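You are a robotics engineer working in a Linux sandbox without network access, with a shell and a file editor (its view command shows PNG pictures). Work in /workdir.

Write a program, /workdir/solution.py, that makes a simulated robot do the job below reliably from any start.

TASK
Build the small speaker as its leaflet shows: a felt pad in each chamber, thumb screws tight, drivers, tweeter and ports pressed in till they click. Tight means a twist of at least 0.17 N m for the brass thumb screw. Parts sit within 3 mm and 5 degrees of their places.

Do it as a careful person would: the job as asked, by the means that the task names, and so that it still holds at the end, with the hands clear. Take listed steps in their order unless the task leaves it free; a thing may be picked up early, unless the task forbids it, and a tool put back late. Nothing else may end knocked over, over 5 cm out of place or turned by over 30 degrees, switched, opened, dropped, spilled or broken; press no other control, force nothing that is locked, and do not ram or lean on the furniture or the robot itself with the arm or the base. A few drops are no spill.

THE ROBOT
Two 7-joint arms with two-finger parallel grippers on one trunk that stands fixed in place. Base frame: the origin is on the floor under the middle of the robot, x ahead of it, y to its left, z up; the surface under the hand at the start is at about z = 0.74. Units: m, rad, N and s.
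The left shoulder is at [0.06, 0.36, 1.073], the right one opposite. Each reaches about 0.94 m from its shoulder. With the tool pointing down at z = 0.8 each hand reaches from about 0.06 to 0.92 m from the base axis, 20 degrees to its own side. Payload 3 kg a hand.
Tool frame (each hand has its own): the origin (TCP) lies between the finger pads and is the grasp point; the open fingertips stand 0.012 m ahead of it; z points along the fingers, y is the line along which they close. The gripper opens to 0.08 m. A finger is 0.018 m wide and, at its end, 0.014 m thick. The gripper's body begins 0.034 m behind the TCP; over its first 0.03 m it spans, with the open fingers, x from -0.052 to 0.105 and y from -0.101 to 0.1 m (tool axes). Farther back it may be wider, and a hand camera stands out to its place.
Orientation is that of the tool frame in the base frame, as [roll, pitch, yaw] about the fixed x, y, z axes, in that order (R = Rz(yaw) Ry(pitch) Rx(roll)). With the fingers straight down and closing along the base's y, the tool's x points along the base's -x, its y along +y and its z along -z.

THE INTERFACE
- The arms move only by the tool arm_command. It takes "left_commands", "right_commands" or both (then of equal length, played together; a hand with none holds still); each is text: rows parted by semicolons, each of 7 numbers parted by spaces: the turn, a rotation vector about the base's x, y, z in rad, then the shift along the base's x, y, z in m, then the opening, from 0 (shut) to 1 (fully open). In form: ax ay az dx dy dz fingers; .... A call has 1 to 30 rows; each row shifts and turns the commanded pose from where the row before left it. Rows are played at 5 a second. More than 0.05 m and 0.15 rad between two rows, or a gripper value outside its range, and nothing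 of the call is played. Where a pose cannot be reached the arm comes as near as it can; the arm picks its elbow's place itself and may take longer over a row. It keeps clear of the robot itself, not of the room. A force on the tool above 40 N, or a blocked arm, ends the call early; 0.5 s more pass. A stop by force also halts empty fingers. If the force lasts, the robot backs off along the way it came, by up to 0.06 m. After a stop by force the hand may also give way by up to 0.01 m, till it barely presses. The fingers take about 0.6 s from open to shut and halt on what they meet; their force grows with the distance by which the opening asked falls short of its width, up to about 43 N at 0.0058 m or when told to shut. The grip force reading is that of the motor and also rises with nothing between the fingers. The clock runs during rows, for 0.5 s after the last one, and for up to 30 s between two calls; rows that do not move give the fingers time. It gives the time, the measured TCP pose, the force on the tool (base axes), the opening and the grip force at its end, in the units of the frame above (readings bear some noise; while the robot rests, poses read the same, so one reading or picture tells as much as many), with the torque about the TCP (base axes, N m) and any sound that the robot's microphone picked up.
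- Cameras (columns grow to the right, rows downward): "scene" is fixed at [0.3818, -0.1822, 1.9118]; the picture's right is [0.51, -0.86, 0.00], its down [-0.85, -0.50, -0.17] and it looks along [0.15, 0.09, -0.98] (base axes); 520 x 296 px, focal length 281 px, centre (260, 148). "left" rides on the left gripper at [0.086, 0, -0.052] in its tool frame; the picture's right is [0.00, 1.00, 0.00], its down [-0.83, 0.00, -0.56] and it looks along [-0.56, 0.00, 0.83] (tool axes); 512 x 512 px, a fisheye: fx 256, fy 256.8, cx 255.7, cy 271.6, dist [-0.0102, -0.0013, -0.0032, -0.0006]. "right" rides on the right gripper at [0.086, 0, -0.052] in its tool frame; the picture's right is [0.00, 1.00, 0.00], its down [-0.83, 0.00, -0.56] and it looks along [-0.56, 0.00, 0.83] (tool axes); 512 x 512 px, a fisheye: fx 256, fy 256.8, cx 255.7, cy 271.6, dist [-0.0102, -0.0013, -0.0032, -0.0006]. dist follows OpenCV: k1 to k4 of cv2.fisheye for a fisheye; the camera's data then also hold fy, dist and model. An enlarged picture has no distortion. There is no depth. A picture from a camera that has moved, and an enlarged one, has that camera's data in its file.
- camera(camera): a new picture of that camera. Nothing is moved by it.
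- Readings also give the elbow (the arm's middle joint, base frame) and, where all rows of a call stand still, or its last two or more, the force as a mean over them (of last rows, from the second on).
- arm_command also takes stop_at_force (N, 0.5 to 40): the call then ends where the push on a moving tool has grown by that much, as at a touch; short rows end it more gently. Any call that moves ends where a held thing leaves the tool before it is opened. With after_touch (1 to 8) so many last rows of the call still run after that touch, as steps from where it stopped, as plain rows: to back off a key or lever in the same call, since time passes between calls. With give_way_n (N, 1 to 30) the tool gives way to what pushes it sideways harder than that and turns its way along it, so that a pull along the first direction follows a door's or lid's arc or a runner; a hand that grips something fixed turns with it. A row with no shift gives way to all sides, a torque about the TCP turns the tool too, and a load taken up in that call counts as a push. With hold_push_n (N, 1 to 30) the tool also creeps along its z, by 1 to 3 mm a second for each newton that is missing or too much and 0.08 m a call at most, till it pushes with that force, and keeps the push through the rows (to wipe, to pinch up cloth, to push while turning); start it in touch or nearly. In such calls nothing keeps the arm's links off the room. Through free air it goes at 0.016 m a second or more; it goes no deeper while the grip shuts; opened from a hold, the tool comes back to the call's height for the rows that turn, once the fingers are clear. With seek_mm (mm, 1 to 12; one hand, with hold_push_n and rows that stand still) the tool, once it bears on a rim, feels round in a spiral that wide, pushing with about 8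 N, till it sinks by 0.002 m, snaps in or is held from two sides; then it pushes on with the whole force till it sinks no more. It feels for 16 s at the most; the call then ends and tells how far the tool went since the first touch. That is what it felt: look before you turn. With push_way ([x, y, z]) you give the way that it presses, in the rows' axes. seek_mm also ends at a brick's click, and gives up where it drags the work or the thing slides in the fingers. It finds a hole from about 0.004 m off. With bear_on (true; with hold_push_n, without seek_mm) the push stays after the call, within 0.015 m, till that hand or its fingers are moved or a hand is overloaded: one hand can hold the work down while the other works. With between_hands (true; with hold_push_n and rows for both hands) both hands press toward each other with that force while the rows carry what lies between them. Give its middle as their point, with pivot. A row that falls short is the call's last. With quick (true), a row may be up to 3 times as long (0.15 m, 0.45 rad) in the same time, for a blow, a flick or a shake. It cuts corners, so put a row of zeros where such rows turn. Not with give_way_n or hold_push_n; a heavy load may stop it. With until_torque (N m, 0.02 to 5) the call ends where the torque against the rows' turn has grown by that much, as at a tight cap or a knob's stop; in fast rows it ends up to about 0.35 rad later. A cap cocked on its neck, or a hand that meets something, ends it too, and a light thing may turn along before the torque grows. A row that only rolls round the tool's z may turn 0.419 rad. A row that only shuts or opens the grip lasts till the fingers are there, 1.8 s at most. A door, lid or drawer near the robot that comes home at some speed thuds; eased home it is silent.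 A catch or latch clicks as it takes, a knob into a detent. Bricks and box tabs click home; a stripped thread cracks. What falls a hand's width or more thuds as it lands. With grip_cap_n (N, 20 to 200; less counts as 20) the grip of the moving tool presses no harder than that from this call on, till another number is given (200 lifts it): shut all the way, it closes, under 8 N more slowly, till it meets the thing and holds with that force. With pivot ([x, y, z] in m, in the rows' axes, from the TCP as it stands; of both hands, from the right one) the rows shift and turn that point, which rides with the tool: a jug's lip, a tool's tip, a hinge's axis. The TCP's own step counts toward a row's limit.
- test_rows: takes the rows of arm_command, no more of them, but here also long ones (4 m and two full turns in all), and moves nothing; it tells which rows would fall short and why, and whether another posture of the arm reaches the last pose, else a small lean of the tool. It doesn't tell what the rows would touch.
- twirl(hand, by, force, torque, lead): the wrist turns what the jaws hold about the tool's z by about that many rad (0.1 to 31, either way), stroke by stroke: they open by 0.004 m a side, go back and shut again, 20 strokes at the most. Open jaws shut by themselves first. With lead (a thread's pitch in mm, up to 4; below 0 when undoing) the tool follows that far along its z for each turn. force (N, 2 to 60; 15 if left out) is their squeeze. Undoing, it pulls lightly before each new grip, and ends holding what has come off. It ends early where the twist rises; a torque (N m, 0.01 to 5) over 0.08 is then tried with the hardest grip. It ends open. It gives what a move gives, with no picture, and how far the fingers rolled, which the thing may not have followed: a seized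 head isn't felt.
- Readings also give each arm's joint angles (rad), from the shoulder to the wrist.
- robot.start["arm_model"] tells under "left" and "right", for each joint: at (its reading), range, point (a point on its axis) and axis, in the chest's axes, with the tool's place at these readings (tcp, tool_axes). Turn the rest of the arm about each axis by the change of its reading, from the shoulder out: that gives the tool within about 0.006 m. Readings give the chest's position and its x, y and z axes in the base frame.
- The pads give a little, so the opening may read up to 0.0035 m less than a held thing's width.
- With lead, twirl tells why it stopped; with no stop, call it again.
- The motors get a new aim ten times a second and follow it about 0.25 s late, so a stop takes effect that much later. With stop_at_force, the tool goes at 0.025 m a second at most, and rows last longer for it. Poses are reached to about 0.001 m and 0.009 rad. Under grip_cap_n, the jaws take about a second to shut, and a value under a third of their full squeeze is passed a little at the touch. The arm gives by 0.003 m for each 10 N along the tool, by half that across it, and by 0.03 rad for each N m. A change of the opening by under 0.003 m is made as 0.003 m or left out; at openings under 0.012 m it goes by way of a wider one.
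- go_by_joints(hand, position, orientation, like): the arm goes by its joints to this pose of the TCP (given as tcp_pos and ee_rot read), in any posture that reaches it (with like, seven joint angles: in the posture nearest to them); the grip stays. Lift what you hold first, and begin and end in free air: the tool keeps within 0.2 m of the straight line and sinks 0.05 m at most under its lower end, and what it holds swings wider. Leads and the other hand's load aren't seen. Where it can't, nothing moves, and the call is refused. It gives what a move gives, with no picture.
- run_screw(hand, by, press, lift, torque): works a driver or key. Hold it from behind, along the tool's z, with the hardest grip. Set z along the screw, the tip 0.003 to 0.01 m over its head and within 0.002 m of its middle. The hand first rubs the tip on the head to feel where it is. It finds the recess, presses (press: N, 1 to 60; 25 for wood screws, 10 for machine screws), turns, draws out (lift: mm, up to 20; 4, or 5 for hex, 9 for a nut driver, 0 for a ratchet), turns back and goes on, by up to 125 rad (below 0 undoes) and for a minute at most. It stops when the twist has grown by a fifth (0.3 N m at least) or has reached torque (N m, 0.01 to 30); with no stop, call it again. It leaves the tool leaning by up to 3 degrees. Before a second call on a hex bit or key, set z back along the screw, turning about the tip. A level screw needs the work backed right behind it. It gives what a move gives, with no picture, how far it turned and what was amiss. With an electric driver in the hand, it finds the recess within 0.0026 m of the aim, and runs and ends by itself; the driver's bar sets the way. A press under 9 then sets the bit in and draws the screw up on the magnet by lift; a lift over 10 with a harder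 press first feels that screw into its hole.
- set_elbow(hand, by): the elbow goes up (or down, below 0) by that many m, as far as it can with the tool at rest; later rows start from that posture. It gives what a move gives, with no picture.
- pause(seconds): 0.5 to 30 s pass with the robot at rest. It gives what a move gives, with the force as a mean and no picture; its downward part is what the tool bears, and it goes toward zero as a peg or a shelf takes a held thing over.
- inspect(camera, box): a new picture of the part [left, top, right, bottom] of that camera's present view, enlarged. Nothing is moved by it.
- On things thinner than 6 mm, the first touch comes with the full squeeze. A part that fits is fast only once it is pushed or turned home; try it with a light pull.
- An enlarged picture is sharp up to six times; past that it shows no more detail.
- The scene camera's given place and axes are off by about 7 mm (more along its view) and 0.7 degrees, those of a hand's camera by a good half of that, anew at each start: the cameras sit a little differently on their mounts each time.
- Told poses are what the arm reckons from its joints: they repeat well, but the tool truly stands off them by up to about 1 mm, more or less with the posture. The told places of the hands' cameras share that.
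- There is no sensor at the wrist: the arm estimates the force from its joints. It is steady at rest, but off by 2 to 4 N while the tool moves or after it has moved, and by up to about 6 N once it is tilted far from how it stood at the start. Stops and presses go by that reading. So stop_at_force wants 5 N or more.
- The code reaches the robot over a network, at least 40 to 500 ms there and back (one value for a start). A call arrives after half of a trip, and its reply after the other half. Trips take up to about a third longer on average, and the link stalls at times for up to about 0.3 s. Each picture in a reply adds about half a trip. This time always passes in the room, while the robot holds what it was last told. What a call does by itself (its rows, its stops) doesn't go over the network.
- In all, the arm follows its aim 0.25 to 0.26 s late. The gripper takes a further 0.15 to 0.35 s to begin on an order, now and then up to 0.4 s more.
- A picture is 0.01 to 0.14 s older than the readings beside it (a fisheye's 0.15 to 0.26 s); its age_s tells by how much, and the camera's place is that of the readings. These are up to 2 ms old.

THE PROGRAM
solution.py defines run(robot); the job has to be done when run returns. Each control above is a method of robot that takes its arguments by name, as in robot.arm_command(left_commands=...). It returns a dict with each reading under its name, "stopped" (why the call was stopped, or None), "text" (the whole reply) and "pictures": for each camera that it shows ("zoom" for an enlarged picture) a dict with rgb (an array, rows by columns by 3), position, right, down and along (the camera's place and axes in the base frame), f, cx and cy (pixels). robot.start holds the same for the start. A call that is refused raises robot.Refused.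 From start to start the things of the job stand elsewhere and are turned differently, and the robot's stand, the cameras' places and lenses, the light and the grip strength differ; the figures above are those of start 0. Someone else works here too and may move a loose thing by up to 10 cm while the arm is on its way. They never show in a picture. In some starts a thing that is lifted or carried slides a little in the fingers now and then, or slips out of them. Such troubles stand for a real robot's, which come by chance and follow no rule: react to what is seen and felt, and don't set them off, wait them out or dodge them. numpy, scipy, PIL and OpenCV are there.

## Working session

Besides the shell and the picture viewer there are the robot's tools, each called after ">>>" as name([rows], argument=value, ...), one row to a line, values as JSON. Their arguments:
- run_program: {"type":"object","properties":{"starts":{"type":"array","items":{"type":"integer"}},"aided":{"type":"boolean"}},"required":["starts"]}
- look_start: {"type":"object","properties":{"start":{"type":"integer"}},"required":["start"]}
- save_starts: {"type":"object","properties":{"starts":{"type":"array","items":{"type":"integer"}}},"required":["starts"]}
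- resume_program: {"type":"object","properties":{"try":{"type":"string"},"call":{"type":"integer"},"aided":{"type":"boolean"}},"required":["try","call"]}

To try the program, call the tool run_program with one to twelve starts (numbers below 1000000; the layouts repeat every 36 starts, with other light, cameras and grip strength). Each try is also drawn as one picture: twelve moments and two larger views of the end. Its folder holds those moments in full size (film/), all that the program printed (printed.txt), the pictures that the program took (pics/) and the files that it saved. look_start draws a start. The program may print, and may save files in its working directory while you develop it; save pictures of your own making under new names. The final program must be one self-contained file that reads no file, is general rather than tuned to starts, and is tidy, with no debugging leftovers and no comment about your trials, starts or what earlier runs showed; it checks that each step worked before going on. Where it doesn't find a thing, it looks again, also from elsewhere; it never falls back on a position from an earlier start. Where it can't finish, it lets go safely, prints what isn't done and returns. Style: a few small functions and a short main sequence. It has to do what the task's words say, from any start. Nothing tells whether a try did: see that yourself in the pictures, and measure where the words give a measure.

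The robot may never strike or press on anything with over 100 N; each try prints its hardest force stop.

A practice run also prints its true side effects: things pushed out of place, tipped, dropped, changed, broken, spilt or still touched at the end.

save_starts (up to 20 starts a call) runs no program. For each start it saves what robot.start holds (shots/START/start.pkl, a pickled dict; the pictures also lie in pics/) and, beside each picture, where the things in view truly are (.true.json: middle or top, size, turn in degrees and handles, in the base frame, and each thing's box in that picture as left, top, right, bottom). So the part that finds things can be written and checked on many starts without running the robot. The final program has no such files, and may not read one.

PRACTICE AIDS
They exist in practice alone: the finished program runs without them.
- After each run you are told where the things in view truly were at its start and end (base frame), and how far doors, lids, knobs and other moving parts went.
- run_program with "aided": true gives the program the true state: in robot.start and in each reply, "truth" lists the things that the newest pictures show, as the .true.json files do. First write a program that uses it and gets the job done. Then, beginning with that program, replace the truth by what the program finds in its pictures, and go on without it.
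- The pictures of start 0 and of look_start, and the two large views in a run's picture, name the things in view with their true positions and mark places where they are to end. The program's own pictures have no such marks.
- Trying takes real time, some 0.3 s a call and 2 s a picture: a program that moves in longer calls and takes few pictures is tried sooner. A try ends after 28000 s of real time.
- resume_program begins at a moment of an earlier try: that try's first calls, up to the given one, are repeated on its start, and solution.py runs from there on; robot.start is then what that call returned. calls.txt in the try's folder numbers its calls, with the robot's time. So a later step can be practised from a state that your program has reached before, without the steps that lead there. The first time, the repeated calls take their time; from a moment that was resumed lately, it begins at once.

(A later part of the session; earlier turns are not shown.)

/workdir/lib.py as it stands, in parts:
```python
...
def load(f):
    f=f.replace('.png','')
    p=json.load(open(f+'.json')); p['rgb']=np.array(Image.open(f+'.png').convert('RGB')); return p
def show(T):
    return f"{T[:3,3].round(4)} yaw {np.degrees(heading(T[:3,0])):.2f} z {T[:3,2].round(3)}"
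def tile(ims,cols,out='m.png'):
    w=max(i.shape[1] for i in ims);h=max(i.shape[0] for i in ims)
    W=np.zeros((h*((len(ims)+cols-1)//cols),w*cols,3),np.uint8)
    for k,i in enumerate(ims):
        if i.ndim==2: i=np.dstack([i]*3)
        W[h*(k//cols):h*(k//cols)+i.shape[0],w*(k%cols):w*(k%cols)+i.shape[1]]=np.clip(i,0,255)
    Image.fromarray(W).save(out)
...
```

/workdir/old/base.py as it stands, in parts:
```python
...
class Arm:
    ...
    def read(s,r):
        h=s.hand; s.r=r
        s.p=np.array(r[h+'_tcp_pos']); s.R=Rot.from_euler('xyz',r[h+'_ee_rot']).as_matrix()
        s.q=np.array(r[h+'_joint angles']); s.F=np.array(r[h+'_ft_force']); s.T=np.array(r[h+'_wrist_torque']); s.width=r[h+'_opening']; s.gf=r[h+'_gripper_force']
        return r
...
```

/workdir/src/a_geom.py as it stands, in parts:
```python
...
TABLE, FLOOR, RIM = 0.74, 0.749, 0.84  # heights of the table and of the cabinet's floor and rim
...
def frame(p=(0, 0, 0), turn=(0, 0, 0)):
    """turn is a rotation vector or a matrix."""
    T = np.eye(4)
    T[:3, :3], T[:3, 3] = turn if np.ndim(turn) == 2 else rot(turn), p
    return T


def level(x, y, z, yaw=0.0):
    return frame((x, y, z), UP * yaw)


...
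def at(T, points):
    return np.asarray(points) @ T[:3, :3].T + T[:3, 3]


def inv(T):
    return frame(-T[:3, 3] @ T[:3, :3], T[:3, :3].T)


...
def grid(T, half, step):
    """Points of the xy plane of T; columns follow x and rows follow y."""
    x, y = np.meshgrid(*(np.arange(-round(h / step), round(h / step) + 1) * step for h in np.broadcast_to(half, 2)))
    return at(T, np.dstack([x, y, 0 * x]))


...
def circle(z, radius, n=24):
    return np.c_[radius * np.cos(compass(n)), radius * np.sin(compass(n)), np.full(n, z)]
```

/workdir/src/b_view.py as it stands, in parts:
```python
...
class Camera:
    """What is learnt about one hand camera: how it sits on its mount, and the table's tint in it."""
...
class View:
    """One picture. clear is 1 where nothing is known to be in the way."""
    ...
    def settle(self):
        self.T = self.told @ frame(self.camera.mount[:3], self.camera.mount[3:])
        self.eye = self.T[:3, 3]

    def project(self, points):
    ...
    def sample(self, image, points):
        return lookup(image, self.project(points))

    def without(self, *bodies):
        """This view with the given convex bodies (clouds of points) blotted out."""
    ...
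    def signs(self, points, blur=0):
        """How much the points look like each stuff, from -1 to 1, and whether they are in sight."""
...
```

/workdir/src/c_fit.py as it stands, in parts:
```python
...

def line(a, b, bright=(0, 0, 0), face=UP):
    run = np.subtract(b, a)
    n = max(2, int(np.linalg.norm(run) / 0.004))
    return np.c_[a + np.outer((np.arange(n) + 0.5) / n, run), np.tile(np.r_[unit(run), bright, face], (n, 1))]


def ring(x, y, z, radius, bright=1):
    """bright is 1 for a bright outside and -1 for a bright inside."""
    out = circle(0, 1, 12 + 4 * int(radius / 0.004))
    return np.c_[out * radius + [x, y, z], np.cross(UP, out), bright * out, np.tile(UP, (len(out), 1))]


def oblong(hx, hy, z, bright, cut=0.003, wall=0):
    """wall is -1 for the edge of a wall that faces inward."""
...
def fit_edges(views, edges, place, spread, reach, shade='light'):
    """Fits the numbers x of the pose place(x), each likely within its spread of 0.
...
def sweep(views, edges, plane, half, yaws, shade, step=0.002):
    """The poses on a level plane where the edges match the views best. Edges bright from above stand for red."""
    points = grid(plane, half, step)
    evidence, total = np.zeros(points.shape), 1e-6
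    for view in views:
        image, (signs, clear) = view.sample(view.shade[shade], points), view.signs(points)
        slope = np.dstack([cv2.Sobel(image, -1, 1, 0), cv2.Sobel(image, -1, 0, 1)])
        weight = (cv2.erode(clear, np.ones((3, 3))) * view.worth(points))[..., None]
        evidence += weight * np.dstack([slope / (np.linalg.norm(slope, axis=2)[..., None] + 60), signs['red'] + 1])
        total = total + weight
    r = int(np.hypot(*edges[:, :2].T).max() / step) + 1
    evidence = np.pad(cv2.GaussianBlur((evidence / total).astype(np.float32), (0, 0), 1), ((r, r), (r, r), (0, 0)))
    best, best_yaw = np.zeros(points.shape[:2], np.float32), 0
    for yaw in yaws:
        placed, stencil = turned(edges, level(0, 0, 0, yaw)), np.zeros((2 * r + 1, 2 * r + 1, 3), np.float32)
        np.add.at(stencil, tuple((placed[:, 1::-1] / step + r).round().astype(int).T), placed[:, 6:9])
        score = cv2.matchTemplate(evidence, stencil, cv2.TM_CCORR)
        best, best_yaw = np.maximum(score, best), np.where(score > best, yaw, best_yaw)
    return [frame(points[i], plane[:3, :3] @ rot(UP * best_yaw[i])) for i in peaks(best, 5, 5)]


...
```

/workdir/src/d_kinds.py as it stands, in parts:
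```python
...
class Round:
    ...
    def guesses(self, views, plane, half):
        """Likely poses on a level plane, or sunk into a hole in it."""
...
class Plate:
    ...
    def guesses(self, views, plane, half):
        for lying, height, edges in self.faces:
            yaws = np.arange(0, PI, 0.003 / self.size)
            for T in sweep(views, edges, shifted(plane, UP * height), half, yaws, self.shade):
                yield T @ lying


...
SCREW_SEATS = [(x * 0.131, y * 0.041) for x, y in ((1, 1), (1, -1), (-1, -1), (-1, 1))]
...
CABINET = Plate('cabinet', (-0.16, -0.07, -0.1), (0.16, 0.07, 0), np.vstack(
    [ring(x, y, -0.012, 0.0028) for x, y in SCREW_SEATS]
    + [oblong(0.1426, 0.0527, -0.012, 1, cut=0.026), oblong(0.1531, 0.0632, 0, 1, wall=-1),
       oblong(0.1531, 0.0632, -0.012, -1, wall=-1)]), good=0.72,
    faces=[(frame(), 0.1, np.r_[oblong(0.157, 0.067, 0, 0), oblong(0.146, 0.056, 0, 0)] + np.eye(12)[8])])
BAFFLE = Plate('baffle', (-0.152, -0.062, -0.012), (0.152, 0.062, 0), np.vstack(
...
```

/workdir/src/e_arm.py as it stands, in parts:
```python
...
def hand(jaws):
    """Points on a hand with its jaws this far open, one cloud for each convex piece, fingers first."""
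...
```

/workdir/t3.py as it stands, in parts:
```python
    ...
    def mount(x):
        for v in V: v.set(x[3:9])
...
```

```bash
cd /workdir; cat src/i_carry.py src/j_steps.py src/z_dev.py src/zz_learn.py build.sh lib.py
```

```text
# ---------------------------------------------------------------- fetching a part

def picks(bench, arm, kind, T, grips):
    """Yields (cost, grip) for the grips that the arm can take on the part at T."""
    costs = [0.5 * angle(grip.G[:3, 2], -UP) * grip.final for grip in grips]
    for cost, i, pose in options(bench, arm, [T @ g.G for g in grips], [np.vstack(hand(g.jaws)) for g in grips], costs, 0.004):
        yield cost, grips[i]._replace(G=inv(T) @ pose)


def rough_grips(kind, T):
    """Grips across a small part however it lies, good only for moving it."""
    middle = at(T, kind.middle)
    grips = pinches(inv(T) @ frame(middle), 2 * kind.size, 0.002, compass(24), (-20, 0, 20, 40), play=0.006)
    return [grip._replace(width=0) for grip in grips if np.ptp(at(inv(grip.G), kind.points)[:, 1]) < 0.07]


def depth(kind, seat):
    """How far below the rim the seated part ends."""
    return kind.length - seat[2, 3]


def placings(bench, arm, kind, held, jaws, seats):
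    """Yields (cost, seat, turned seat) for the ways in which the arm can put a part that it holds so."""
    ways = [(seat, seat @ level(0, 0, 0, turn)) for seat in seats for turn in kind.turns]
    poses = [bench.cabinet @ turned_seat @ inv(held) for _, turned_seat in ways]
    costs = [3 * dist(at(T, X * 0.086)[:2], bench.cabinet[:2, 3]) for T in poses]
    slack = max(0.006, depth(kind, seats[0]) - 0.012)
    for cost, i, _ in options(bench, arm, poses, [np.vstack(hand(round(jaws, 3)))] * len(poses), costs, slack):
        yield cost, *ways[i]


def apart(first, second):
    """Whether two hands can have these grips at once."""
    a, b = ([at(grip.G, piece) for width in (grip.width, grip.jaws) for piece in hand(width)[:6]]
            + [at(grip.G, np.vstack(hand(0)[6:]))] for grip in (first, second))
    gap = lambda p, q: cKDTree(np.vstack(p)).query(np.vstack(q), distance_upper_bound=0.02)[0].min()
    return gap(a[-1:], b) > 0.009 and gap(a, b[-1:]) > 0.009 and gap(a, b) > 0.003


def meeting(bench, giver, first, second):
    """A pose of the part, over a free place, at which the other hand can take it over; or None."""
    taker, relief = bench.other(giver), bench.relief(0.02)
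    across = unit(first.G[:3, 2] - second.G[:3, 2])
    down = unit(np.cross(np.cross(across, first.G[:3, 2] + second.G[:3, 2] - 0.05 * first.G[:3, 0]), across))
    side = Y * np.sign(taker.home[1, 3])
    R = np.c_[side, -UP, np.cross(side, -UP)] @ np.array([across, down, np.cross(across, down)])
    shape = np.vstack([at(grip.G, np.vstack(hand(grip.jaws))) for grip in (first, second)])
    poses = []
    for spot, yaw, pitch in product(bench.free_spots()[:90:9], (0, 0.5, -0.5), (0, -0.4)):
        P = frame(spot, rot(UP * yaw) @ rot(Y * pitch) @ R)
        poses.append((abs(yaw) + abs(pitch), shifted(P, UP * (lift(np.maximum(relief, TABLE + 0.04), at(P, shape)) + 0.025))))
    for _, P in sorted(poses, key=lambda pose: 0.05 * pose[0] + pose[1][2, 3]):
        if P[2, 3] < 1.1 and all(reaches(arm, backed(P @ grip.G, back), relief)
                                 for arm, grip in ((giver, first), (taker, second)) for back in (0, 0.06)):
            return P
    return None


def plan(bench, kind, T, seats):
    """Which arm takes the part with which grip, and the second grip and the meeting if it is handed over."""
    def best(grips, n):
        found = [(cost, arm, grip) for arm in bench.arms for cost, grip in islice(picks(bench, arm, kind, T, grips), n)]
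        return sorted(found, key=lambda pick: pick[0])

    def seating(arm, grip):
        return next(placings(bench, arm, kind, inv(grip.G), grip.width + 0.012, seats), [np.inf])[0]

    finals = [grip for grip in kind.grips if grip.final]
    cost, arm, grip = min([(cost + seating(arm, grip), arm, grip) for cost, arm, grip in best(finals, 5)]
                          + [(np.inf, None, None)], key=lambda way: way[0])
    if cost < np.inf:
        return arm, grip, None
    others = best([grip for grip in kind.grips if not grip.final], 6)
    for _, arm, grip in others if kind is not FELT else []:
        seconds = (g for g in sorted(finals, key=lambda g: g.G[2, 2]) if angle(g.G[:3, 2], grip.G[:3, 2]) > 1.2 and apart(grip, g))
        for second in islice(seconds, 3):
            if seating(bench.other(arm), second) < np.inf and (P := meeting(bench, arm, grip, second)) is not None:
                return arm, grip, (second, P)
    for _, arm, grip in best(kind.grips, 1) or best(rough_grips(kind, T), 1):
        return arm, grip._replace(final=False), None
    raise Mishap(f'no hand gets to the {kind.name}')


def pick(bench, arm, kind, T, grip):
    """Takes the part at T, after a last look that it is still there."""
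    arm.jaws, arm.let_go_at = grip.jaws, T
    travel(bench, arm, backed(T @ grip.G, 0.05))
    view = arm.zoom(kind, T) if isinstance(kind, Round) else arm.look()
    bottom = at(T, kind.points)[:, 2].min()
    seen, merit = kind.fit(bench.masked([view], bottom, 0.8 * kind.length), T, FLAT)
    if merit < kind.good - 0.2:
        raise Mishap(f'the {kind.name} is no longer there')
    goal = seen @ grip.G
    arm.move(backed(goal, 0.025))
    arm.feel(goal)
    if dist(arm.p, goal[:3, 3]) > 0.004:
        raise Mishap(f'the hand met something on its way to the {kind.name}')
    arm.grasp(kind, seen, grip)
    arm.move(shifted(arm.aim, 0.03 * (seen[:3, 2] if seen[2, 2] > 0.75 else UP)))


def hand_over(bench, giver, second, P):
    """Passes the load to the other hand, which it returns."""
    taker, kind = bench.other(giver), giver.load
    travel(bench, giver, P @ inv(giver.held))
    giver.check_load()
    P = giver.T @ giver.held
    taker.jaws, goal = second.jaws, P @ second.G
    travel(bench, taker, backed(goal, 0.06), alone=False)
    taker.move(backed(goal, 0.02))
    taker.feel(goal)
    giver.play(STILL[:1], giver.aim)
    taker.grasp(kind, P, second)
    giver.release(0.02)
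    giver.let_go_at = None
    giver.move(shifted(backed(giver.aim, 0.05), 0.03 * goal[:3, 2]))
    giver.move(backed(giver.aim, 0.04))
    park(bench, giver)
    return taker


def lay_down(bench, arm):
    """Puts the load down on a free place."""
    shape = arm.shape()
    poses = [tool(spot + UP * (shape[:, 2].max() + 0.002), yaw) for spot in bench.free_spots()[:60:5] for yaw in compass(8)]
    costs = np.arange(len(poses)) / 50 + np.random.default_rng(int(1e5 * arm.p[2])).random(len(poses))
    _, _, T = cheapest([(arm, options(bench, arm, poses, [shape] * len(poses), costs, 0.03, 0.015))], 'a free place')
    travel(bench, arm, shifted(T, UP * 0.025))
    arm.feel(T, force=6)
    arm.release(0.02)


def fetch(bench, kind, seats):
    """Returns an arm that holds a part of this kind ready for one of the seats."""
    T = locate(bench, kind)
    arm, grip, passing = plan(bench, kind, T, seats)
    pick(bench, arm, kind, T, grip)
    if passing:
        return hand_over(bench, arm, *passing)
    if not grip.final:
        raise Mishap(f'the {kind.name} has to be laid down elsewhere first')
    return arm


# ---------------------------------------------------------------- fitting a part

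def insert(bench, arm, seats):
    """Sets the load into the handiest of the seats and lets go."""
    kind = arm.load
    _, _, seat = next(placings(bench, arm, kind, arm.held, arm.width + 0.012, seats), (0, 0, None))
    if seat is None:
        raise Mishap(f'no hand gets to a seat for the {kind.name}')
    entry = depth(kind, seat) + 0.004
    seated = lambda up: shifted(bench.cabinet @ seat @ inv(arm.held), UP * up)
    for _ in range(4):
        travel(bench, arm, seated(entry + (0.07 if kind is BAFFLE else 0.015)))
        arm.check_load()
        if not sight(bench, arm):
            continue
        rise = max(lift(bench.relief(0.003), at(seated(0), np.vstack(hand(round(arm.width + 0.012, 3))))), 0)
        arm.move(seated(max(entry, rise)))
        arm.feel(seated(rise - 0.003))
        proud = lambda: arm.p[2] - seated(rise)[2, 3] > 0.005
        if proud() and kind is not FELT:
            arm.play(STILL, hold_push_n=8, seek_mm=4, push_way=[0, 0, -1])
            arm.feel(shifted(arm.aim, UP * (seated(rise - 0.003)[2, 3] - arm.p[2]))) if proud() else None
        if not proud():
            return arm.release()
    raise Mishap(f'the {kind.name} does not go into its seat')


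def hover(bench, kind, seat, jaws, point):
    """Brings a hand over the point of the seated part and checks that the part is there.

    Returns the arm and its pose with the fingertips at that point."""
    poses = [tool(at(bench.cabinet @ seat, point) + UP * 0.012, yaw) for yaw in compass(24)]
    arm, i, _ = cheapest([(arm, options(bench, arm, poses, [np.vstack(hand(jaws))] * 24, [
        3 * dist(at(T, X * 0.086)[:2], bench.cabinet[:2, 3]) + dist(T, arm.T) for T in poses], 0.004)) for arm in bench.arms], 'its seat')
    arm.jaws = 0.07
    travel(bench, arm, shifted(poses[i], UP * 0.05))
    if kind is not BAFFLE and not sight(bench, arm):
        return hover(bench, kind, seat, jaws, point)
    T = bench.cabinet @ seat
    view = arm.zoom(kind, T) if isinstance(kind, Round) else arm.look()
    seen, merit = kind.fit([view.without(*bench.parts())], T, FLAT, ground=RIM)
    if merit < 0.3 or dist(seen[:3, 3], T[:3, 3]) > 0.004:
        raise Mishap(f'the {kind.name} is not in its seat')
    arm.jaws = jaws
    goal = frame(at(seen, point) + UP * 0.012, poses[i][:3, :3])
    arm.move(shifted(goal, UP * 0.02), shifted(goal, UP * 0.02))
    return arm, goal


def press(bench, kind, seat):
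    """Presses on the part's rim with the fingertips till it is home; those that click have to."""
    jaws = {DRIVER: 0.05, TWEETER: 0.028}.get(kind, 0.0)
    arm, goal = hover(bench, kind, seat, jaws, X * 0.033 * (kind is BAFFLE))
    arm.feel(shifted(goal, -UP * 0.008), force=6)
    if not -0.003 < arm.p[2] - goal[2, 3] < 0.008:
        raise Mishap(f'the {kind.name} is not in its seat')
    for force in (12, 22, 30) if isinstance(kind, Round) else (10,):
        arm.play(STILL * 5, hold_push_n=force)
        if 'snap' in arm.text:
            return
    if abs(arm.p[2] - goal[2, 3]) > 0.003:
        raise Mishap(f'the {kind.name} does not go home')


def tighten(bench, kind, seat):
    """Turns the screw in till the twist on it is well over the 0.17 N m that count as tight."""
    arm, goal = hover(bench, kind, seat, 0.034, -UP * 0.01)
    arm.feel(goal)
    for _ in range(5):
        arm.call('twirl', hand=arm.side, by=31, force=60, torque=0.22, lead=0.8)
        if 'torque asked for' in arm.text:
            return
    raise Mishap(f'the {kind.name} does not tighten')


def check_chamber(bench, kind, seat):
    """Looks that a felt pad lies on the chamber's floor."""
    floor = shifted(bench.cabinet @ seat, -UP * kind.length)
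    views = look_round(bench, floor[:3, 3])
    found = find(kind, bench.masked(views, FLOOR), floor, 0.035)
    if not any(merit > 0.35 and abs(at(inv(floor), at(T, kind.middle))[0]) < 0.035 for merit, T in found):
        raise Mishap(f'the {kind.name} is not in its chamber')


# ---------------------------------------------------------------- the job

LEAFLET_STEPS = [  # the part, its seats in the cabinet's frame, and what finishes and checks it there
    (BRACE, [level(x, 0, -0.015, PI / 2) for x in (0.0385, -0.0385)], press),
    (FELT, [level(x, 0, -0.071) for x in (0.085, 0, -0.085)], check_chamber),
    (BAFFLE, [frame()], press),
    (SCREW, [level(x, y, 0.019) for x, y in SCREW_SEATS], tighten),
    (DRIVER, [level(x, 0, 0.01) for x in (0.074, -0.074)], press),
    (TWEETER, [level(0, 0, 0.01)], press),
    (PORT, [level(x, 0, 0.008) for x in (0.1275, -0.1275)], press)]


def free_hands(bench):
    """Lays down what is held, opens the jaws and takes the hands up."""
    for arm in sorted(bench.arms, key=lambda arm: arm.load is not None):
        try:
            if arm.load:
                lay_down(bench, arm)
            elif arm.opening < arm.jaws + 0.003 and arm.jaws == 0:
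                arm.set_jaws(float(arm.opening) + 0.015)
        except Mishap:
            if arm.load:
                arm.feel(shifted(arm.aim, -UP * 0.14), force=6)
                arm.release() if arm.load else None
        arm.follow([backed(arm.aim, 0.05)]) if arm.p[2] < 1 else None


def install(bench, kind, seats, finish):
    """Fills the seats with parts of this kind; what goes wrong is tried again."""
    seats = list(seats)
    for _ in range(len(seats) + 12):
        for arm in bench.arms:
            arm.let_go_at = None
        try:
            insert(bench, fetch(bench, kind, seats), seats)
        except Mishap as why:
            print(f'Trying again, as {why}.')
            free_hands(bench)
        for T in [arm.let_go_at for arm in bench.arms if arm.let_go_at is not None][:1]:
            i = int(np.argmin([dist(at(bench.cabinet, seat[:3, 3])[:2], T[:2, 3]) for seat in seats]))
            if dist(at(bench.cabinet, seats[i][:3, 3])[:2], T[:2, 3]) < 0.05 and finished(bench, kind, seats[i], finish):
                bench.fitted.append((kind, seats.pop(i)))
            else:
                bench.leads[kind].insert(0, T)
        if not seats:
            return
    raise Missing(f'a {kind.name} could not be fitted')


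def finished(bench, kind, seat, finish):
    try:
        finish(bench, kind, seat)
        bench.closed |= kind is BAFFLE
        return True
    except Mishap as why:
        print(f'Trying again, as {why}.')
        free_hands(bench)
        return False


def retry(step, *arguments):
    for _ in range(3):
        try:
            return step(*arguments)
        except Mishap as why:
            failure = why
    raise Missing(failure)


def run(robot):
    bench = Bench([Arm(robot, 'left'), Arm(robot, 'right')])
    try:
        retry(learn_bench, bench)
        for kind, seats, finish in LEAFLET_STEPS:
            install(bench, kind, seats, finish)
        print('The speaker is built.')
    except (Missing, Mishap) as why:
        left = [f'{len(seats) - sum(k is kind for k, _ in bench.fitted)} x {kind.name}' for kind, seats, _ in LEAFLET_STEPS]
        print(f'Not finished, as {why}. Still to fit: {", ".join(item for item in left if item[0] != "0")}.')
        free_hands(bench)
    for arm in bench.arms:
        park(bench, arm)


# ======== dev only
import pickle, functools, traceback
np.set_printoptions(precision=4, suppress=True, linewidth=220)
LOG = open('log.txt', 'w')
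def log(*a):
    print(*a, file=LOG, flush=True)
SPY = None
TN = {'felt pad': 'felt', 'thumb screw': 'brass thumb screw', 'driver': 'cone driver', 'tweeter': 'dome tweeter', 'port': 'port tube', 'brace': 'window brace', 'baffle': 'small baffle', 'cabinet': 'speaker cabinet'}
class Spy:
    def __init__(s, robot, n=0):
        s._r = robot; s.start = robot.start; s.Refused = robot.Refused; s.n = n; s.truth = robot.start.get('truth', []); s.all = {}
    def __getattr__(s, name):
        if name.startswith('_'): raise AttributeError(name)
        def f(**kw):
            s.n += 1
            opts = {k: v for k, v in kw.items() if not k.endswith('_commands') and k not in ('like', 'orientation', 'position', 'hand')}
            try: r = getattr(s._r, name)(**kw)
            except s.Refused as e:
                log(f'  #{s.n} {name} {opts} REFUSED {e}'); raise
            if name in ('camera', 'inspect'):
                s.truth = r.get('truth', [])
                for t in s.truth: s.all[t['name'], tuple(t['centre'])] = t
                log(f'  #{s.n} {name} {kw["camera"]}'); return r
            extra = [l for l in r['text'].split('\n') if not l.startswith(('left_', 'right_', 'chest', 'time_s', 'left joints', 'right joints', 'stops so far'))]
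            hs = [h for h in ('left', 'right') if kw.get('hand') == h or h + '_commands' in kw]
            extra = [l.split('; the commanded')[0].replace('the force on the tool changed by as much as was asked', 'TOUCH') for l in extra]
            rows = sum(v.count(';') + 1 for k, v in kw.items() if k.endswith('_commands'))
            st = ' '.join(f"{h[0].upper()} p{r[h+'_tcp_pos']} F{r[h+'_ft_force']} w{r[h+'_opening']} q7 {r[h+'_joint angles'][6]}" for h in hs if h + '_tcp_pos' in r)
            log(f"  #{s.n} {name[:5]}{rows or ''} t{r.get('time_s')} {st} {opts or ''} {extra or ''}".replace(', ', ','))
            return r
        return f
def show(T):
    return f"{T[:3,3].round(4)} yaw {np.degrees(heading(T[:3,0])):.1f} tilt {np.degrees(angle(T[:3,2],UP)):.0f}"
def vs(kind, T):
    c = at(T, kind.middle); tt = [t for t in SPY.truth if TN.get(kind.name, '?') in t['name'] and 'rack' not in t['name']]
    if not tt: return ''
    t = min(tt, key=lambda t: dist(t['centre'], c))
    return f"[err {np.round((c - t['centre']) * 1000, 1)} true tilt {t['tilt']} yaw {t['yaw']}]"
def wrap_fn(owner, name, after=None, before=None):
    fn = owner[name] if isinstance(owner, dict) else getattr(owner, name)
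    @functools.wraps(fn)
    def g(*a, **k):
        t0 = time.process_time()
        if before: log(f'> {name}', before(*a, **k))
        try: r = fn(*a, **k)
        except (Mishap, Missing) as e:
            if not getattr(e, 'told', 0): log(f'!! {name}: {e}'); e.told = 1
            raise
        if after: log(f'< {name} {time.process_time() - t0:.0f}s', after(r, *a, **k))
        return r
    owner.__setitem__(name, g) if isinstance(owner, dict) else setattr(owner, name, g)
KINDS = {k.name: k for k in (BRACE, FELT, BAFFLE, SCREW, DRIVER, TWEETER, PORT)}
def save_state(b, tag):
    d = dict(b.__dict__); d.pop('arms'); d['views'] = []
    d['leads'] = {k.name: v for k, v in b.leads.items()}; d['fitted'] = [(k.name, s) for k, s in b.fitted]
    pickle.dump(dict(bench=d, cams=[(a.camera.mount, a.camera.wood) for a in b.arms], start=FIRST, n=SPY.n, truth=list(SPY.all.values())), open(f'state_{tag}.pkl', 'wb'))
def load_state(b, st):
    d = dict(st['bench']); d['leads'] = {KINDS[k]: v for k, v in d['leads'].items()}; d['fitted'] = [(KINDS[k], s) for k, s in d['fitted']]
    b.__dict__.update(d)
    for a, (m, w) in zip(b.arms, st['cams']): a.camera.mount, a.camera.wood = m, w
G = globals()
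lean = lambda T: f"lean {np.degrees(angle(T[:3,2],-UP)):.0f} cam {np.degrees(heading(T[:3,0])):.0f}"
wrap_fn(G, 'calibrate', after=lambda r, b, a, *_: f"{a.side} {a.camera.mount} {show(b.cabinet)} {vs(CABINET, b.cabinet)}")
wrap_fn(G, 'best_found', before=lambda k, f, n=1: f"{k.name} {[(round(float(m), 2), show(T)) for m, T in f[:n + 1]]}")
wrap_fn(G, 'learn_bench', after=lambda r, b: f"low {b.low} blocks {[show(T) for T, _ in b.blocks]}")
wrap_fn(Bench, 'search', after=lambda r, b, k, *a: f"{k.name} " + ' | '.join(f"{m:.2f} {T[:3,3].round(3)} t{np.degrees(angle(T[:3,2],UP)):.0f}" for m, T in r[:6]))
wrap_fn(G, 'locate', after=lambda T, b, k: f"{show(T)} {vs(k, T)}")
wrap_fn(G, 'plan', after=lambda r, b, k, T, s: f"{r[0].side} final {r[1].final} w {r[1].width} {lean(T @ r[1].G)}" + (f" meet {r[2][1][:3,3].round(3)} giver {lean(r[2][1] @ r[1].G)} taker {lean(r[2][1] @ r[2][0].G)}" if r[2] else ''))
wrap_fn(G, 'fetch', before=lambda b, k, s: (save_state(b, SPY.n), f"===== {k.name} ({len(s)} to go) after call {SPY.n}")[1])
wrap_fn(G, 'sight', after=lambda r, b, a: f"{r} {show(b.cabinet)} {vs(BAFFLE if b.closed else CABINET, b.cabinet)}")
wrap_fn(Arm, 'check_load', after=lambda r, a: f"held {a.held[:3,3].round(4)} z {a.held[:3,2].round(3)} {vs(a.load, a.T @ a.held)}")
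wrap_fn(Arm, 'grasp', after=lambda r, a, k, T, g: f"held {a.held[:3,3].round(4)} z {a.held[:3,2].round(3)}")
for n in ('insert', 'hand_over', 'lay_down', 'free_hands', 'survey'): wrap_fn(G, n, before=lambda *a: '')
wrap_fn(G, 'finished', before=lambda b, k, s, f: s[:3, 3], after=lambda r, *a: r)
for cls in (Round, Plate):
    def logged(fit):
        def g(self, views, T, free, *a, **k):
            r = fit(self, views, T, free, *a, **k)
            who = traceback.extract_stack(limit=2)[0].name
            if who in ('pick', 'check_load', 'sight', 'hover'): log(f"  fit {who} {self.name} merit {r[1]:.2f} moved {np.round((r[0][:3,3] - T[:3,3]) * 1000, 1)} turned {np.degrees(rotvec(r[0][:3,:3] @ T[:3,:3].T)).round(1)} {vs(self, r[0])}")
            return r
        return g
    cls.fit = logged(cls.fit)
real_run = run
def run(robot):
    global SPY, FIRST
    SPY = Spy(robot); FIRST = robot.start
    try: dev_run(SPY)
    except Exception:
        log(traceback.format_exc()); print(traceback.format_exc()[-600:])
dev_run = real_run
def dev_run(robot):
    bench = Bench([Arm(robot, 'left'), Arm(robot, 'right')])
    learn_bench(bench)
    for kind in (FELT, SCREW, DRIVER, TWEETER, PORT):
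        bench.search(kind, bench.views, np.array([0.6, 0, TABLE]), 0.7)
    save_state(bench, 'learn')
#!/bin/sh
# build.sh [dev [extra]]
cd /workdir
if [ "$1" = dev ]; then cat src/[a-w]_*.py src/z_dev.py ${2:+src/zz_$2.py} > solution.py; else cat src/[a-w]_*.py > solution.py; fi
python3 -c "import ast;ast.parse(open('solution.py').read())" && wc -l solution.py
import glob,json,pickle,sys,os,warnings
from PIL import Image
for f in sorted(glob.glob('/workdir/src/[a-w]_*.py')): exec(compile(open(f).read(),f,'exec'))
np.set_printoptions(precision=4, suppress=True, linewidth=220)
def load(f):
    f=f.replace('.png','')
    p=json.load(open(f+'.json')); p['rgb']=np.array(Image.open(f+'.png').convert('RGB')); return p
def show(T):
    return f"{T[:3,3].round(4)} yaw {np.degrees(heading(T[:3,0])):.2f} z {T[:3,2].round(3)}"
def tile(ims,cols,out='m.png'):
    w=max(i.shape[1] for i in ims);h=max(i.shape[0] for i in ims)
    W=np.zeros((h*((len(ims)+cols-1)//cols),w*cols,3),np.uint8)
    for k,i in enumerate(ims):
        if i.ndim==2: i=np.dstack([i]*3)
        W[h*(k//cols):h*(k//cols)+i.shape[0],w*(k%cols):w*(k%cols)+i.shape[1]]=np.clip(i,0,255)
    Image.fromarray(W).save(out)
def crop(v,rgb,point,half,n=100):
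    "upright crop + function that maps 3d points into it"
    T=along(point,point-v.eye); im=cv2.remap(rgb,*[a.astype(np.float32).copy() for a in np.moveaxis(v.project(grid(T,half,half/n)),-1,0)],cv2.INTER_CUBIC)
    f=dist(point,v.eye)*n/half
    def to(P):
        c=(P-v.eye)@T[:3,:3]; return c[:,:2]/c[:,2:]*f+n
    return im,to
```

```bash
cd /workdir; cat mont.py; cat > t20.py <<'E'
from lib import *
d='runs/013_start8/pics/'
cam=Camera()
names=['027_right','030_right','034_right']
P=[load(d+n) for n in names]
tile([p['rgb'] for p in P],3)
print(open('runs/013_start8/printed.txt').read()[-1500:])
E
python3 t20.py; ls shots/8; python3 - <<'E'
import json
for t in json.load(open('/workdir/shots/8/pics/000_scene.true.json')) : print(t)
E
```

```text
import sys
from PIL import Image
def mont(files,out='m.png',cols=3,scale=1.0,rot=0):
    ims=[Image.open(f).convert('RGB').rotate(rot) for f in files]
    ims=[i.resize((int(i.width*scale),int(i.height*scale)),Image.LANCZOS) for i in ims]
    w=max(i.width for i in ims);h=max(i.height for i in ims)
    cols=min(cols,len(ims))
    W=Image.new('RGB',(w*cols,h*((len(ims)+cols-1)//cols)))
    for k,i in enumerate(ims): W.paste(i,(w*(k%cols),h*(k//cols)))
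    W.save(out)
if __name__=='__main__':
    mont(sys.argv[4:],cols=int(sys.argv[1]),scale=float(sys.argv[2]),rot=int(sys.argv[3]))
e "solution.py", line 1429, in run
    try: dev_run(SPY)
         ~~~~~~~^^^^^
  File "solution.py", line 1435, in dev_run
    learn_bench(bench)
    ~~~~~~~~~~~^^^^^^^
  File "solution.py", line 1386, in g
    try: r = fn(*a, **k)
             ~~^^^^^^^^^
  File "solution.py", line 982, in learn_bench
    calibrate(bench, arm, views)
    ~~~~~~~~~^^^^^^^^^^^^^^^^^^^
  File "solution.py", line 1386, in g
    try: r = fn(*a, **k)
             ~~^^^^^^^^^
  File "solution.py", line 965, in calibrate
    raise Mishap('the cabinet was not made out')
<run_path>.Mishap: the cabinet was not made out


pics
start.pkl
time_s
things
```

View /workdir/m.png

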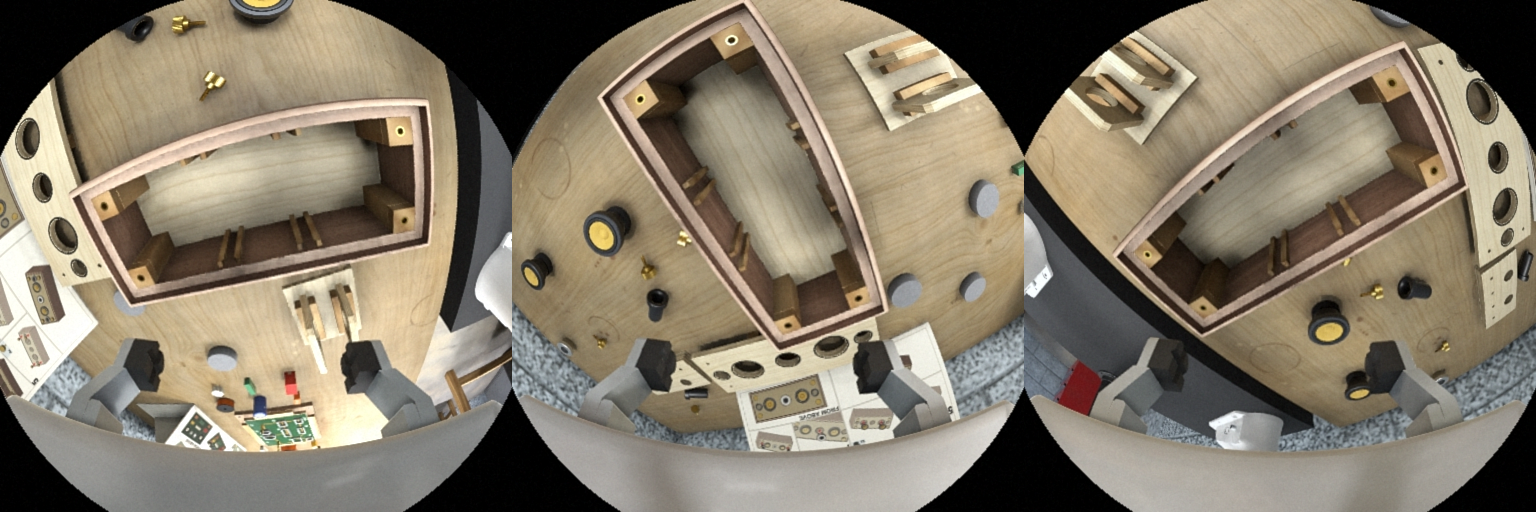

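```bash
cd /workdir; cat > t20.py <<'E'
from lib import *
d='runs/013_start8/pics/'
tr=json.load(open('shots/8/pics/000_scene.true.json'))['things']
for t in tr:
    if 'cabinet' in t['name']: print(t)
cam=Camera()
sv=[View(load(d+n+'_right'),cam) for n in ('016','019','021','024')]
points = grid(level(0.55, 0, TABLE), (0.2, 0.42), 0.01)
cam.wood = np.median(np.vstack([v.sample(v.tint, points)[v.sample(v.clear, points) > 0.99] for v in sv]), 0)
names=['027_right','030_right','034_right']
P=[load(d+n) for n in names]
views=[View(p,cam) for p in P]
for v in views: v.clear[415:]=0
gs=list(CABINET.guesses(views, level(0.47,0.1, TABLE), 0.14))
for g in gs: print(show(g))
guess=gs[0]
def place(x, sunk):
    cam.mount = x[3:] + [0, 0, sunk, 0, 0, 0]
    for view in views: view.settle()
    return guess @ level(x[0], x[1], 0, x[2])
spread = [0.02, 0.02, 0.05, 0.004, 0.004, 0.008, 0.004, 0.004, 0.004]
best=None
for sunk in (-0.012, -0.006, 0, 0.006):
    x,share=fit_edges(views, CABINET.edges, lambda x: place(x, sunk), spread, 0.006)
    T=place(x,sunk); print(sunk,share,show(T),cam.mount)
    if best is None or share>best[0]: best=share,x,sunk
T=place(best[1],best[2])
ims=[]
for p,v in zip(P,views):
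    im=cv2.resize(p['rgb'],None,fx=2,fy=2,interpolation=cv2.INTER_CUBIC)
    for u in v.project(at(T,CABINET.edges[:,:3])): cv2.circle(im,tuple((2*u+.5).round().astype(int).tolist()),1,(0,255,0),-1)
    ims.append(im[:720])
tile(ims[:2],2)
E
python3 t20.py
```

```text
{'name': 'small speaker cabinet', 'centre': [0.49, 0.104, 0.79], 'size': [0.32, 0.14, 0.1], 'yaw': -2.0, 'tilt': 0, 'foot_top_z': [0.74, 0.84], 'box': [200, 157, 353, 234]}
[0.498 0.106 0.84 ] yaw 0.00 z [0. 0. 1.]
[0.452 0.106 0.84 ] yaw 0.00 z [0. 0. 1.]
[0.464 0.106 0.84 ] yaw 0.00 z [0. 0. 1.]
[0.408 0.014 0.84 ] yaw 89.89 z [0. 0. 1.]
[0.41  0.204 0.84 ] yaw 88.94 z [0. 0. 1.]
-0.012 0.6123188405797102 [0.4975 0.1044 0.84  ] yaw -1.51 z [0. 0. 1.] [ 0.0073  0.002  -0.0114  0.0018 -0.0203 -0.0116]
-0.006 0.9953083109919572 [0.4903 0.105  0.84  ] yaw -1.81 z [0. 0. 1.] [ 0.0028  0.0022 -0.002   0.0007 -0.0065 -0.0041]
0 0.9953083109919572 [0.4903 0.105  0.84  ] yaw -1.81 z [0. 0. 1.] [ 0.0028  0.0022 -0.002   0.0007 -0.0065 -0.0041]
0.006 0.9946380697050938 [0.4903 0.105  0.84  ] yaw -1.81 z [0. 0. 1.] [ 0.0028  0.0022 -0.002   0.0007 -0.0065 -0.0041]
```

View /workdir/m.png

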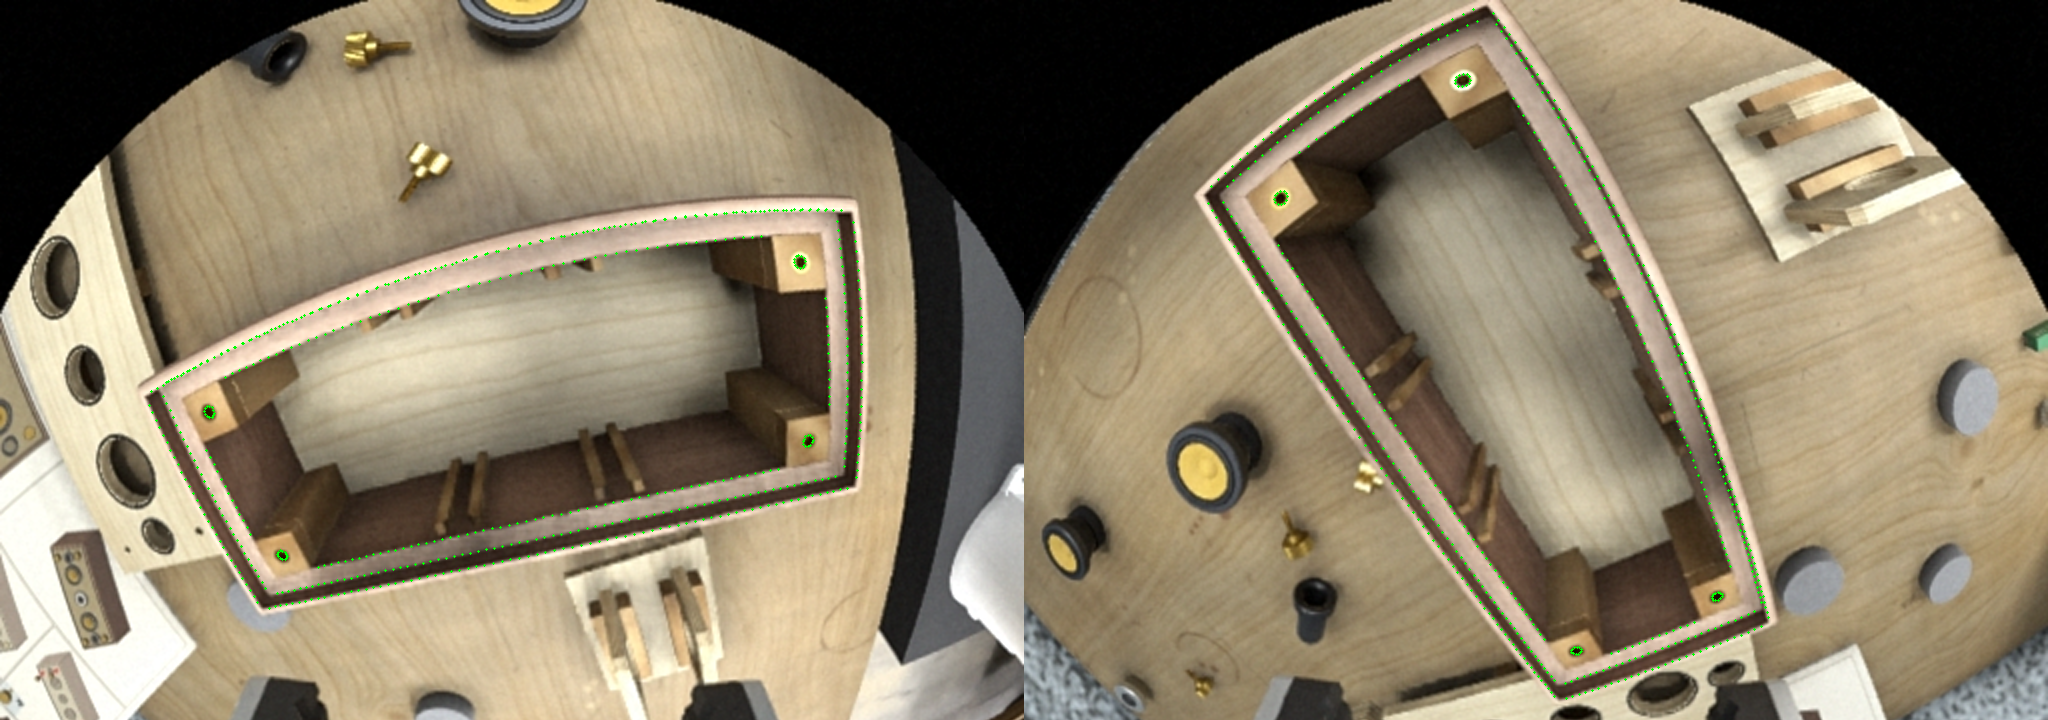

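```bash
cd /workdir; cat > t21.py <<'E'
from lib import *
d='runs/013_start8/pics/'
cam=Camera(); camL=Camera()
def V(n,c):
    v=View(load(d+n),c); v.clear[415:]=0
    T=v.told@inv(frame((0.086,0,-0.052),np.c_[[0,1,0],[-.83,0,-.56],[-.56,0,.83]]))
    return v.without(*(at(T,p) for p in hand(0.08)[:6]))
sv=[V(n+'_right',cam) for n in ('016','019','021','024')]
sl=[V(n+'_left',camL) for n in ('004','006','009','011')]
points = grid(level(0.55, 0, TABLE), (0.2, 0.42), 0.01)
for c,s in ((cam,sv),(camL,sl)): c.wood = np.median(np.vstack([v.sample(v.tint, points)[v.sample(v.clear, points) > 0.99] for v in s]), 0)
g0=list(CABINET.guesses(sl+sv, level(0.63, 0, TABLE), (0.38, 0.5)))
for g in g0: print('survey',show(g))
views=[V(n,cam) for n in ['027_right','030_right','034_right']]
gs=list(CABINET.guesses(views, level(*g0[0][:2,3], TABLE), 0.14))
for g in gs: print(show(g))
guess=gs[0]
def place(x, sunk):
    cam.mount = x[3:] + [0, 0, sunk, 0, 0, 0]
    for view in views: view.settle()
    return guess @ level(x[0], x[1], 0, x[2])
spread = [0.02, 0.02, 0.05, 0.004, 0.004, 0.008, 0.004, 0.004, 0.004]
for sunk in (-0.012, -0.006, 0, 0.006):
    x,share=fit_edges(views, CABINET.edges, lambda x: place(x, sunk), spread, 0.006)
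    T=place(x,sunk); print(sunk,share,show(T),cam.mount)
cam.mount[:]=0
for v in views: v.settle()
pts=grid(level(0.49,0.104,RIM),0.2,0.001)
tile([ (v.signs(pts)[0]['red']+1)*127 for v in views]+[ (v.signs(pts)[0]['red']+1)*127 for v in (sl[2],sl[3],sv[3])],3)
E
python3 t21.py
```

```text
survey [0.49  0.106 0.84 ] yaw 177.89 z [0. 0. 1.]
survey [0.532 0.106 0.84 ] yaw 177.89 z [0. 0. 1.]
survey [0.49  0.154 0.84 ] yaw 176.94 z [0. 0. 1.]
survey [0.602 0.104 0.84 ] yaw 0.00 z [0. 0. 1.]
survey [0.4  0.07 0.84] yaw 89.89 z [0. 0. 1.]
[0.472 0.106 0.84 ] yaw 0.00 z [0. 0. 1.]
[0.508 0.104 0.84 ] yaw 0.00 z [0. 0. 1.]
[0.416 0.014 0.84 ] yaw 89.89 z [0. 0. 1.]
[0.564 0.198 0.84 ] yaw 89.89 z [0. 0. 1.]
[0.564 0.012 0.84 ] yaw 90.84 z [0. 0. 1.]
-0.012 0.6603131381892444 [0.4701 0.1056 0.84  ] yaw -1.75 z [0. 0. 1.] [ 0.0026  0.0023 -0.0019  0.0012 -0.0048 -0.0046]
-0.006 0.6686991869918699 [0.4742 0.1055 0.84  ] yaw -1.73 z [0. 0. 1.] [ 0.0024  0.0026 -0.0019  0.0026 -0.004  -0.0047]
0 0.6600547195622435 [0.4706 0.1056 0.84  ] yaw -1.78 z [0. 0. 1.] [ 0.0028  0.0023 -0.002   0.0008 -0.0063 -0.0045]
0.006 0.6557152635181382 [0.4708 0.1056 0.84  ] yaw -1.79 z [0. 0. 1.] [ 0.003   0.0022 -0.0021  0.0003 -0.0071 -0.0046]
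```

View /workdir/m.png

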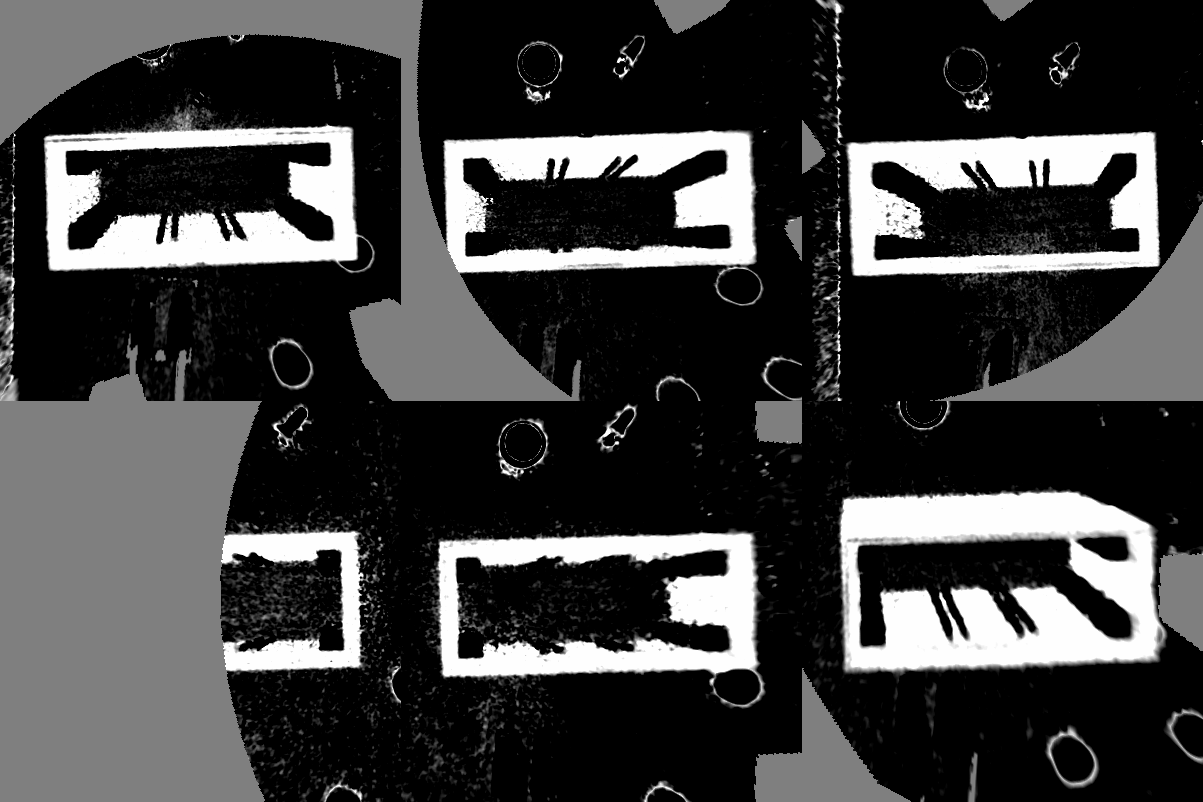

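```bash
cd /workdir; python3 - <<'E'
import re
p='src/d_kinds.py'; s=open(p).read()
s=s.replace("""    faces=[(frame(), 0.1, np.r_[oblong(0.157, 0.067, 0, 0), oblong(0.146, 0.056, 0, 0)] + np.eye(12)[8])])""",
"""    faces=[(frame(), 0.1, np.vstack([oblong(0.15, 0.06, 0, 0) + RED, oblong(0.145, 0.055, 0, 0) + RED, oblong(0.162, 0.072, 0, 0) - RED]
                                    + [ring(x, y, 0, 0.005, 0) - RED / 2 for x, y in SCREW_SEATS]))])""")
open(p,'w').write(s)
p='src/c_fit.py'; s=open(p).read()
s=s.replace("def line(a, b,","RED = np.eye(12)[8]  # added to a row, it asks for a red surface there instead of an edge\n\n\ndef line(a, b,",1)
s=s.replace(" Edges bright from above stand for red.","")
open(p,'w').write(s)
E
sed -n 1,12p src/c_fit.py; python3 t21.py; cat t1.py | head -40
```

```text
# ---------------------------------------------------------------- flat things, by their edges
# An edge model has one row for each point: its place, the way the edge runs, the way to its bright
# side (zero if either side may be), and the normal of a face that must be in sight for it to show.

RED = np.eye(12)[8]  # added to a row, it asks for a red surface there instead of an edge


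def line(a, b, bright=(0, 0, 0), face=UP):
    run = np.subtract(b, a)
    n = max(2, int(np.linalg.norm(run) / 0.004))
    return np.c_[a + np.outer((np.arange(n) + 0.5) / n, run), np.tile(np.r_[unit(run), bright, face], (n, 1))]

survey [0.488 0.106 0.84 ] yaw 177.89 z [0. 0. 1.]
survey [0.488 0.064 0.84 ] yaw 178.83 z [0. 0. 1.]
survey [0.526 0.106 0.84 ] yaw 177.89 z [0. 0. 1.]
survey [0.49 0.16 0.84] yaw 178.83 z [0. 0. 1.]
survey [0.452 0.108 0.84 ] yaw 178.83 z [0. 0. 1.]
[0.5   0.104 0.84 ] yaw 177.89 z [0. 0. 1.]
[0.476 0.106 0.84 ] yaw 177.89 z [0. 0. 1.]
[0.408 0.02  0.84 ] yaw 89.89 z [0. 0. 1.]
[0.568 0.016 0.84 ] yaw 89.89 z [0. 0. 1.]
[0.5  0.22 0.84] yaw 178.83 z [0. 0. 1.]
-0.012 0.613768115942029 [0.4975 0.1044 0.84  ] yaw 178.47 z [0. 0. 1.] [ 0.0073  0.0021 -0.0114  0.002  -0.0205 -0.0114]
-0.006 0.6583892617449665 [0.5009 0.1046 0.84  ] yaw 178.21 z [0. 0. 1.] [ 0.0028  0.0021 -0.002   0.0002 -0.0061 -0.0044]
0 0.6577181208053692 [0.5009 0.1046 0.84  ] yaw 178.21 z [0. 0. 1.] [ 0.0028  0.0021 -0.002   0.0001 -0.0062 -0.0044]
0.006 0.9953083109919572 [0.4903 0.105  0.84  ] yaw 178.18 z [0. 0. 1.] [ 0.0028  0.0022 -0.002   0.0007 -0.0066 -0.0039]
from lib import *
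M=pickle.load(open('M.pkl','rb'))
NAMES={FELT:'felt',SCREW:'screw',DRIVER:'driver',TWEETER:'tweeter',PORT:'port',BRACE:'brace',BAFFLE:'small baffle',CABINET:'cabinet',HOLDER:'block',LEAFLET:'speaker leaflet'}
def views(s,cal=True,tags=('survey',)):
    D,truth=pickle.load(open(f'runs/005_start{s}/data.pkl','rb'))
    C={h:Camera() for h in('left','right')}
    for h in C:
        if cal: C[h].mount=M[(s,h)][3:9]
    V=[]
    for tag,h,p,P,R in D:
        v=View(p,C[h]); v.clear[345:]=0; v.tag=tag; v.h=h; v.rgb=p['rgb']; V.append(v)
    G=grid(level(0.55,0,TABLE),[0.2,0.42],0.01)
    for h in C: C[h].wood=np.median(np.vstack([v.sample(v.tint,G)[v.sample(v.clear,G)>0.99] for v in V if v.h==h and v.tag=='survey']),0)
    from summ import things
    T=things(s)+[t for t in truth if any(k in t['name'] for k in('block','leaflet'))]
    return [v for v in V if v.tag in tags],T
if __name__=='__main__':
  for s in (0,1,2,7,9):
    for cal in (False,True):
      V,truth=views(s,cal)
      for kind,z,n in ((CABINET,TABLE,1),(BAFFLE,TABLE+0.022,1),(BRACE,TABLE,2),(HOLDER,TABLE,1))[:4 if cal else 1]:
        t0=time.time(); F=find(kind,V,level(0.62,0,z),[0.38,0.5],1)
        tt=[t for t in truth if NAMES[kind] in t['name'] and 'rack' not in t['name']]
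        out=[]
        for m,T in F[:n+1]:
            c=at(T,kind.middle); t=min(tt,key=lambda t:dist(t['centre'],c),default=dict(centre=[0,0,0],yaw=0))
            out.append(f"{m:.2f} d{np.round((c-t['centre'])*1000).astype(int)} {np.degrees(wrap(heading(T[:3,0])-np.radians(t['yaw']),PI)):.1f}")
        print(s,cal,kind.name,f'{time.time()-t0:.1f}s',' | '.join(out))
```

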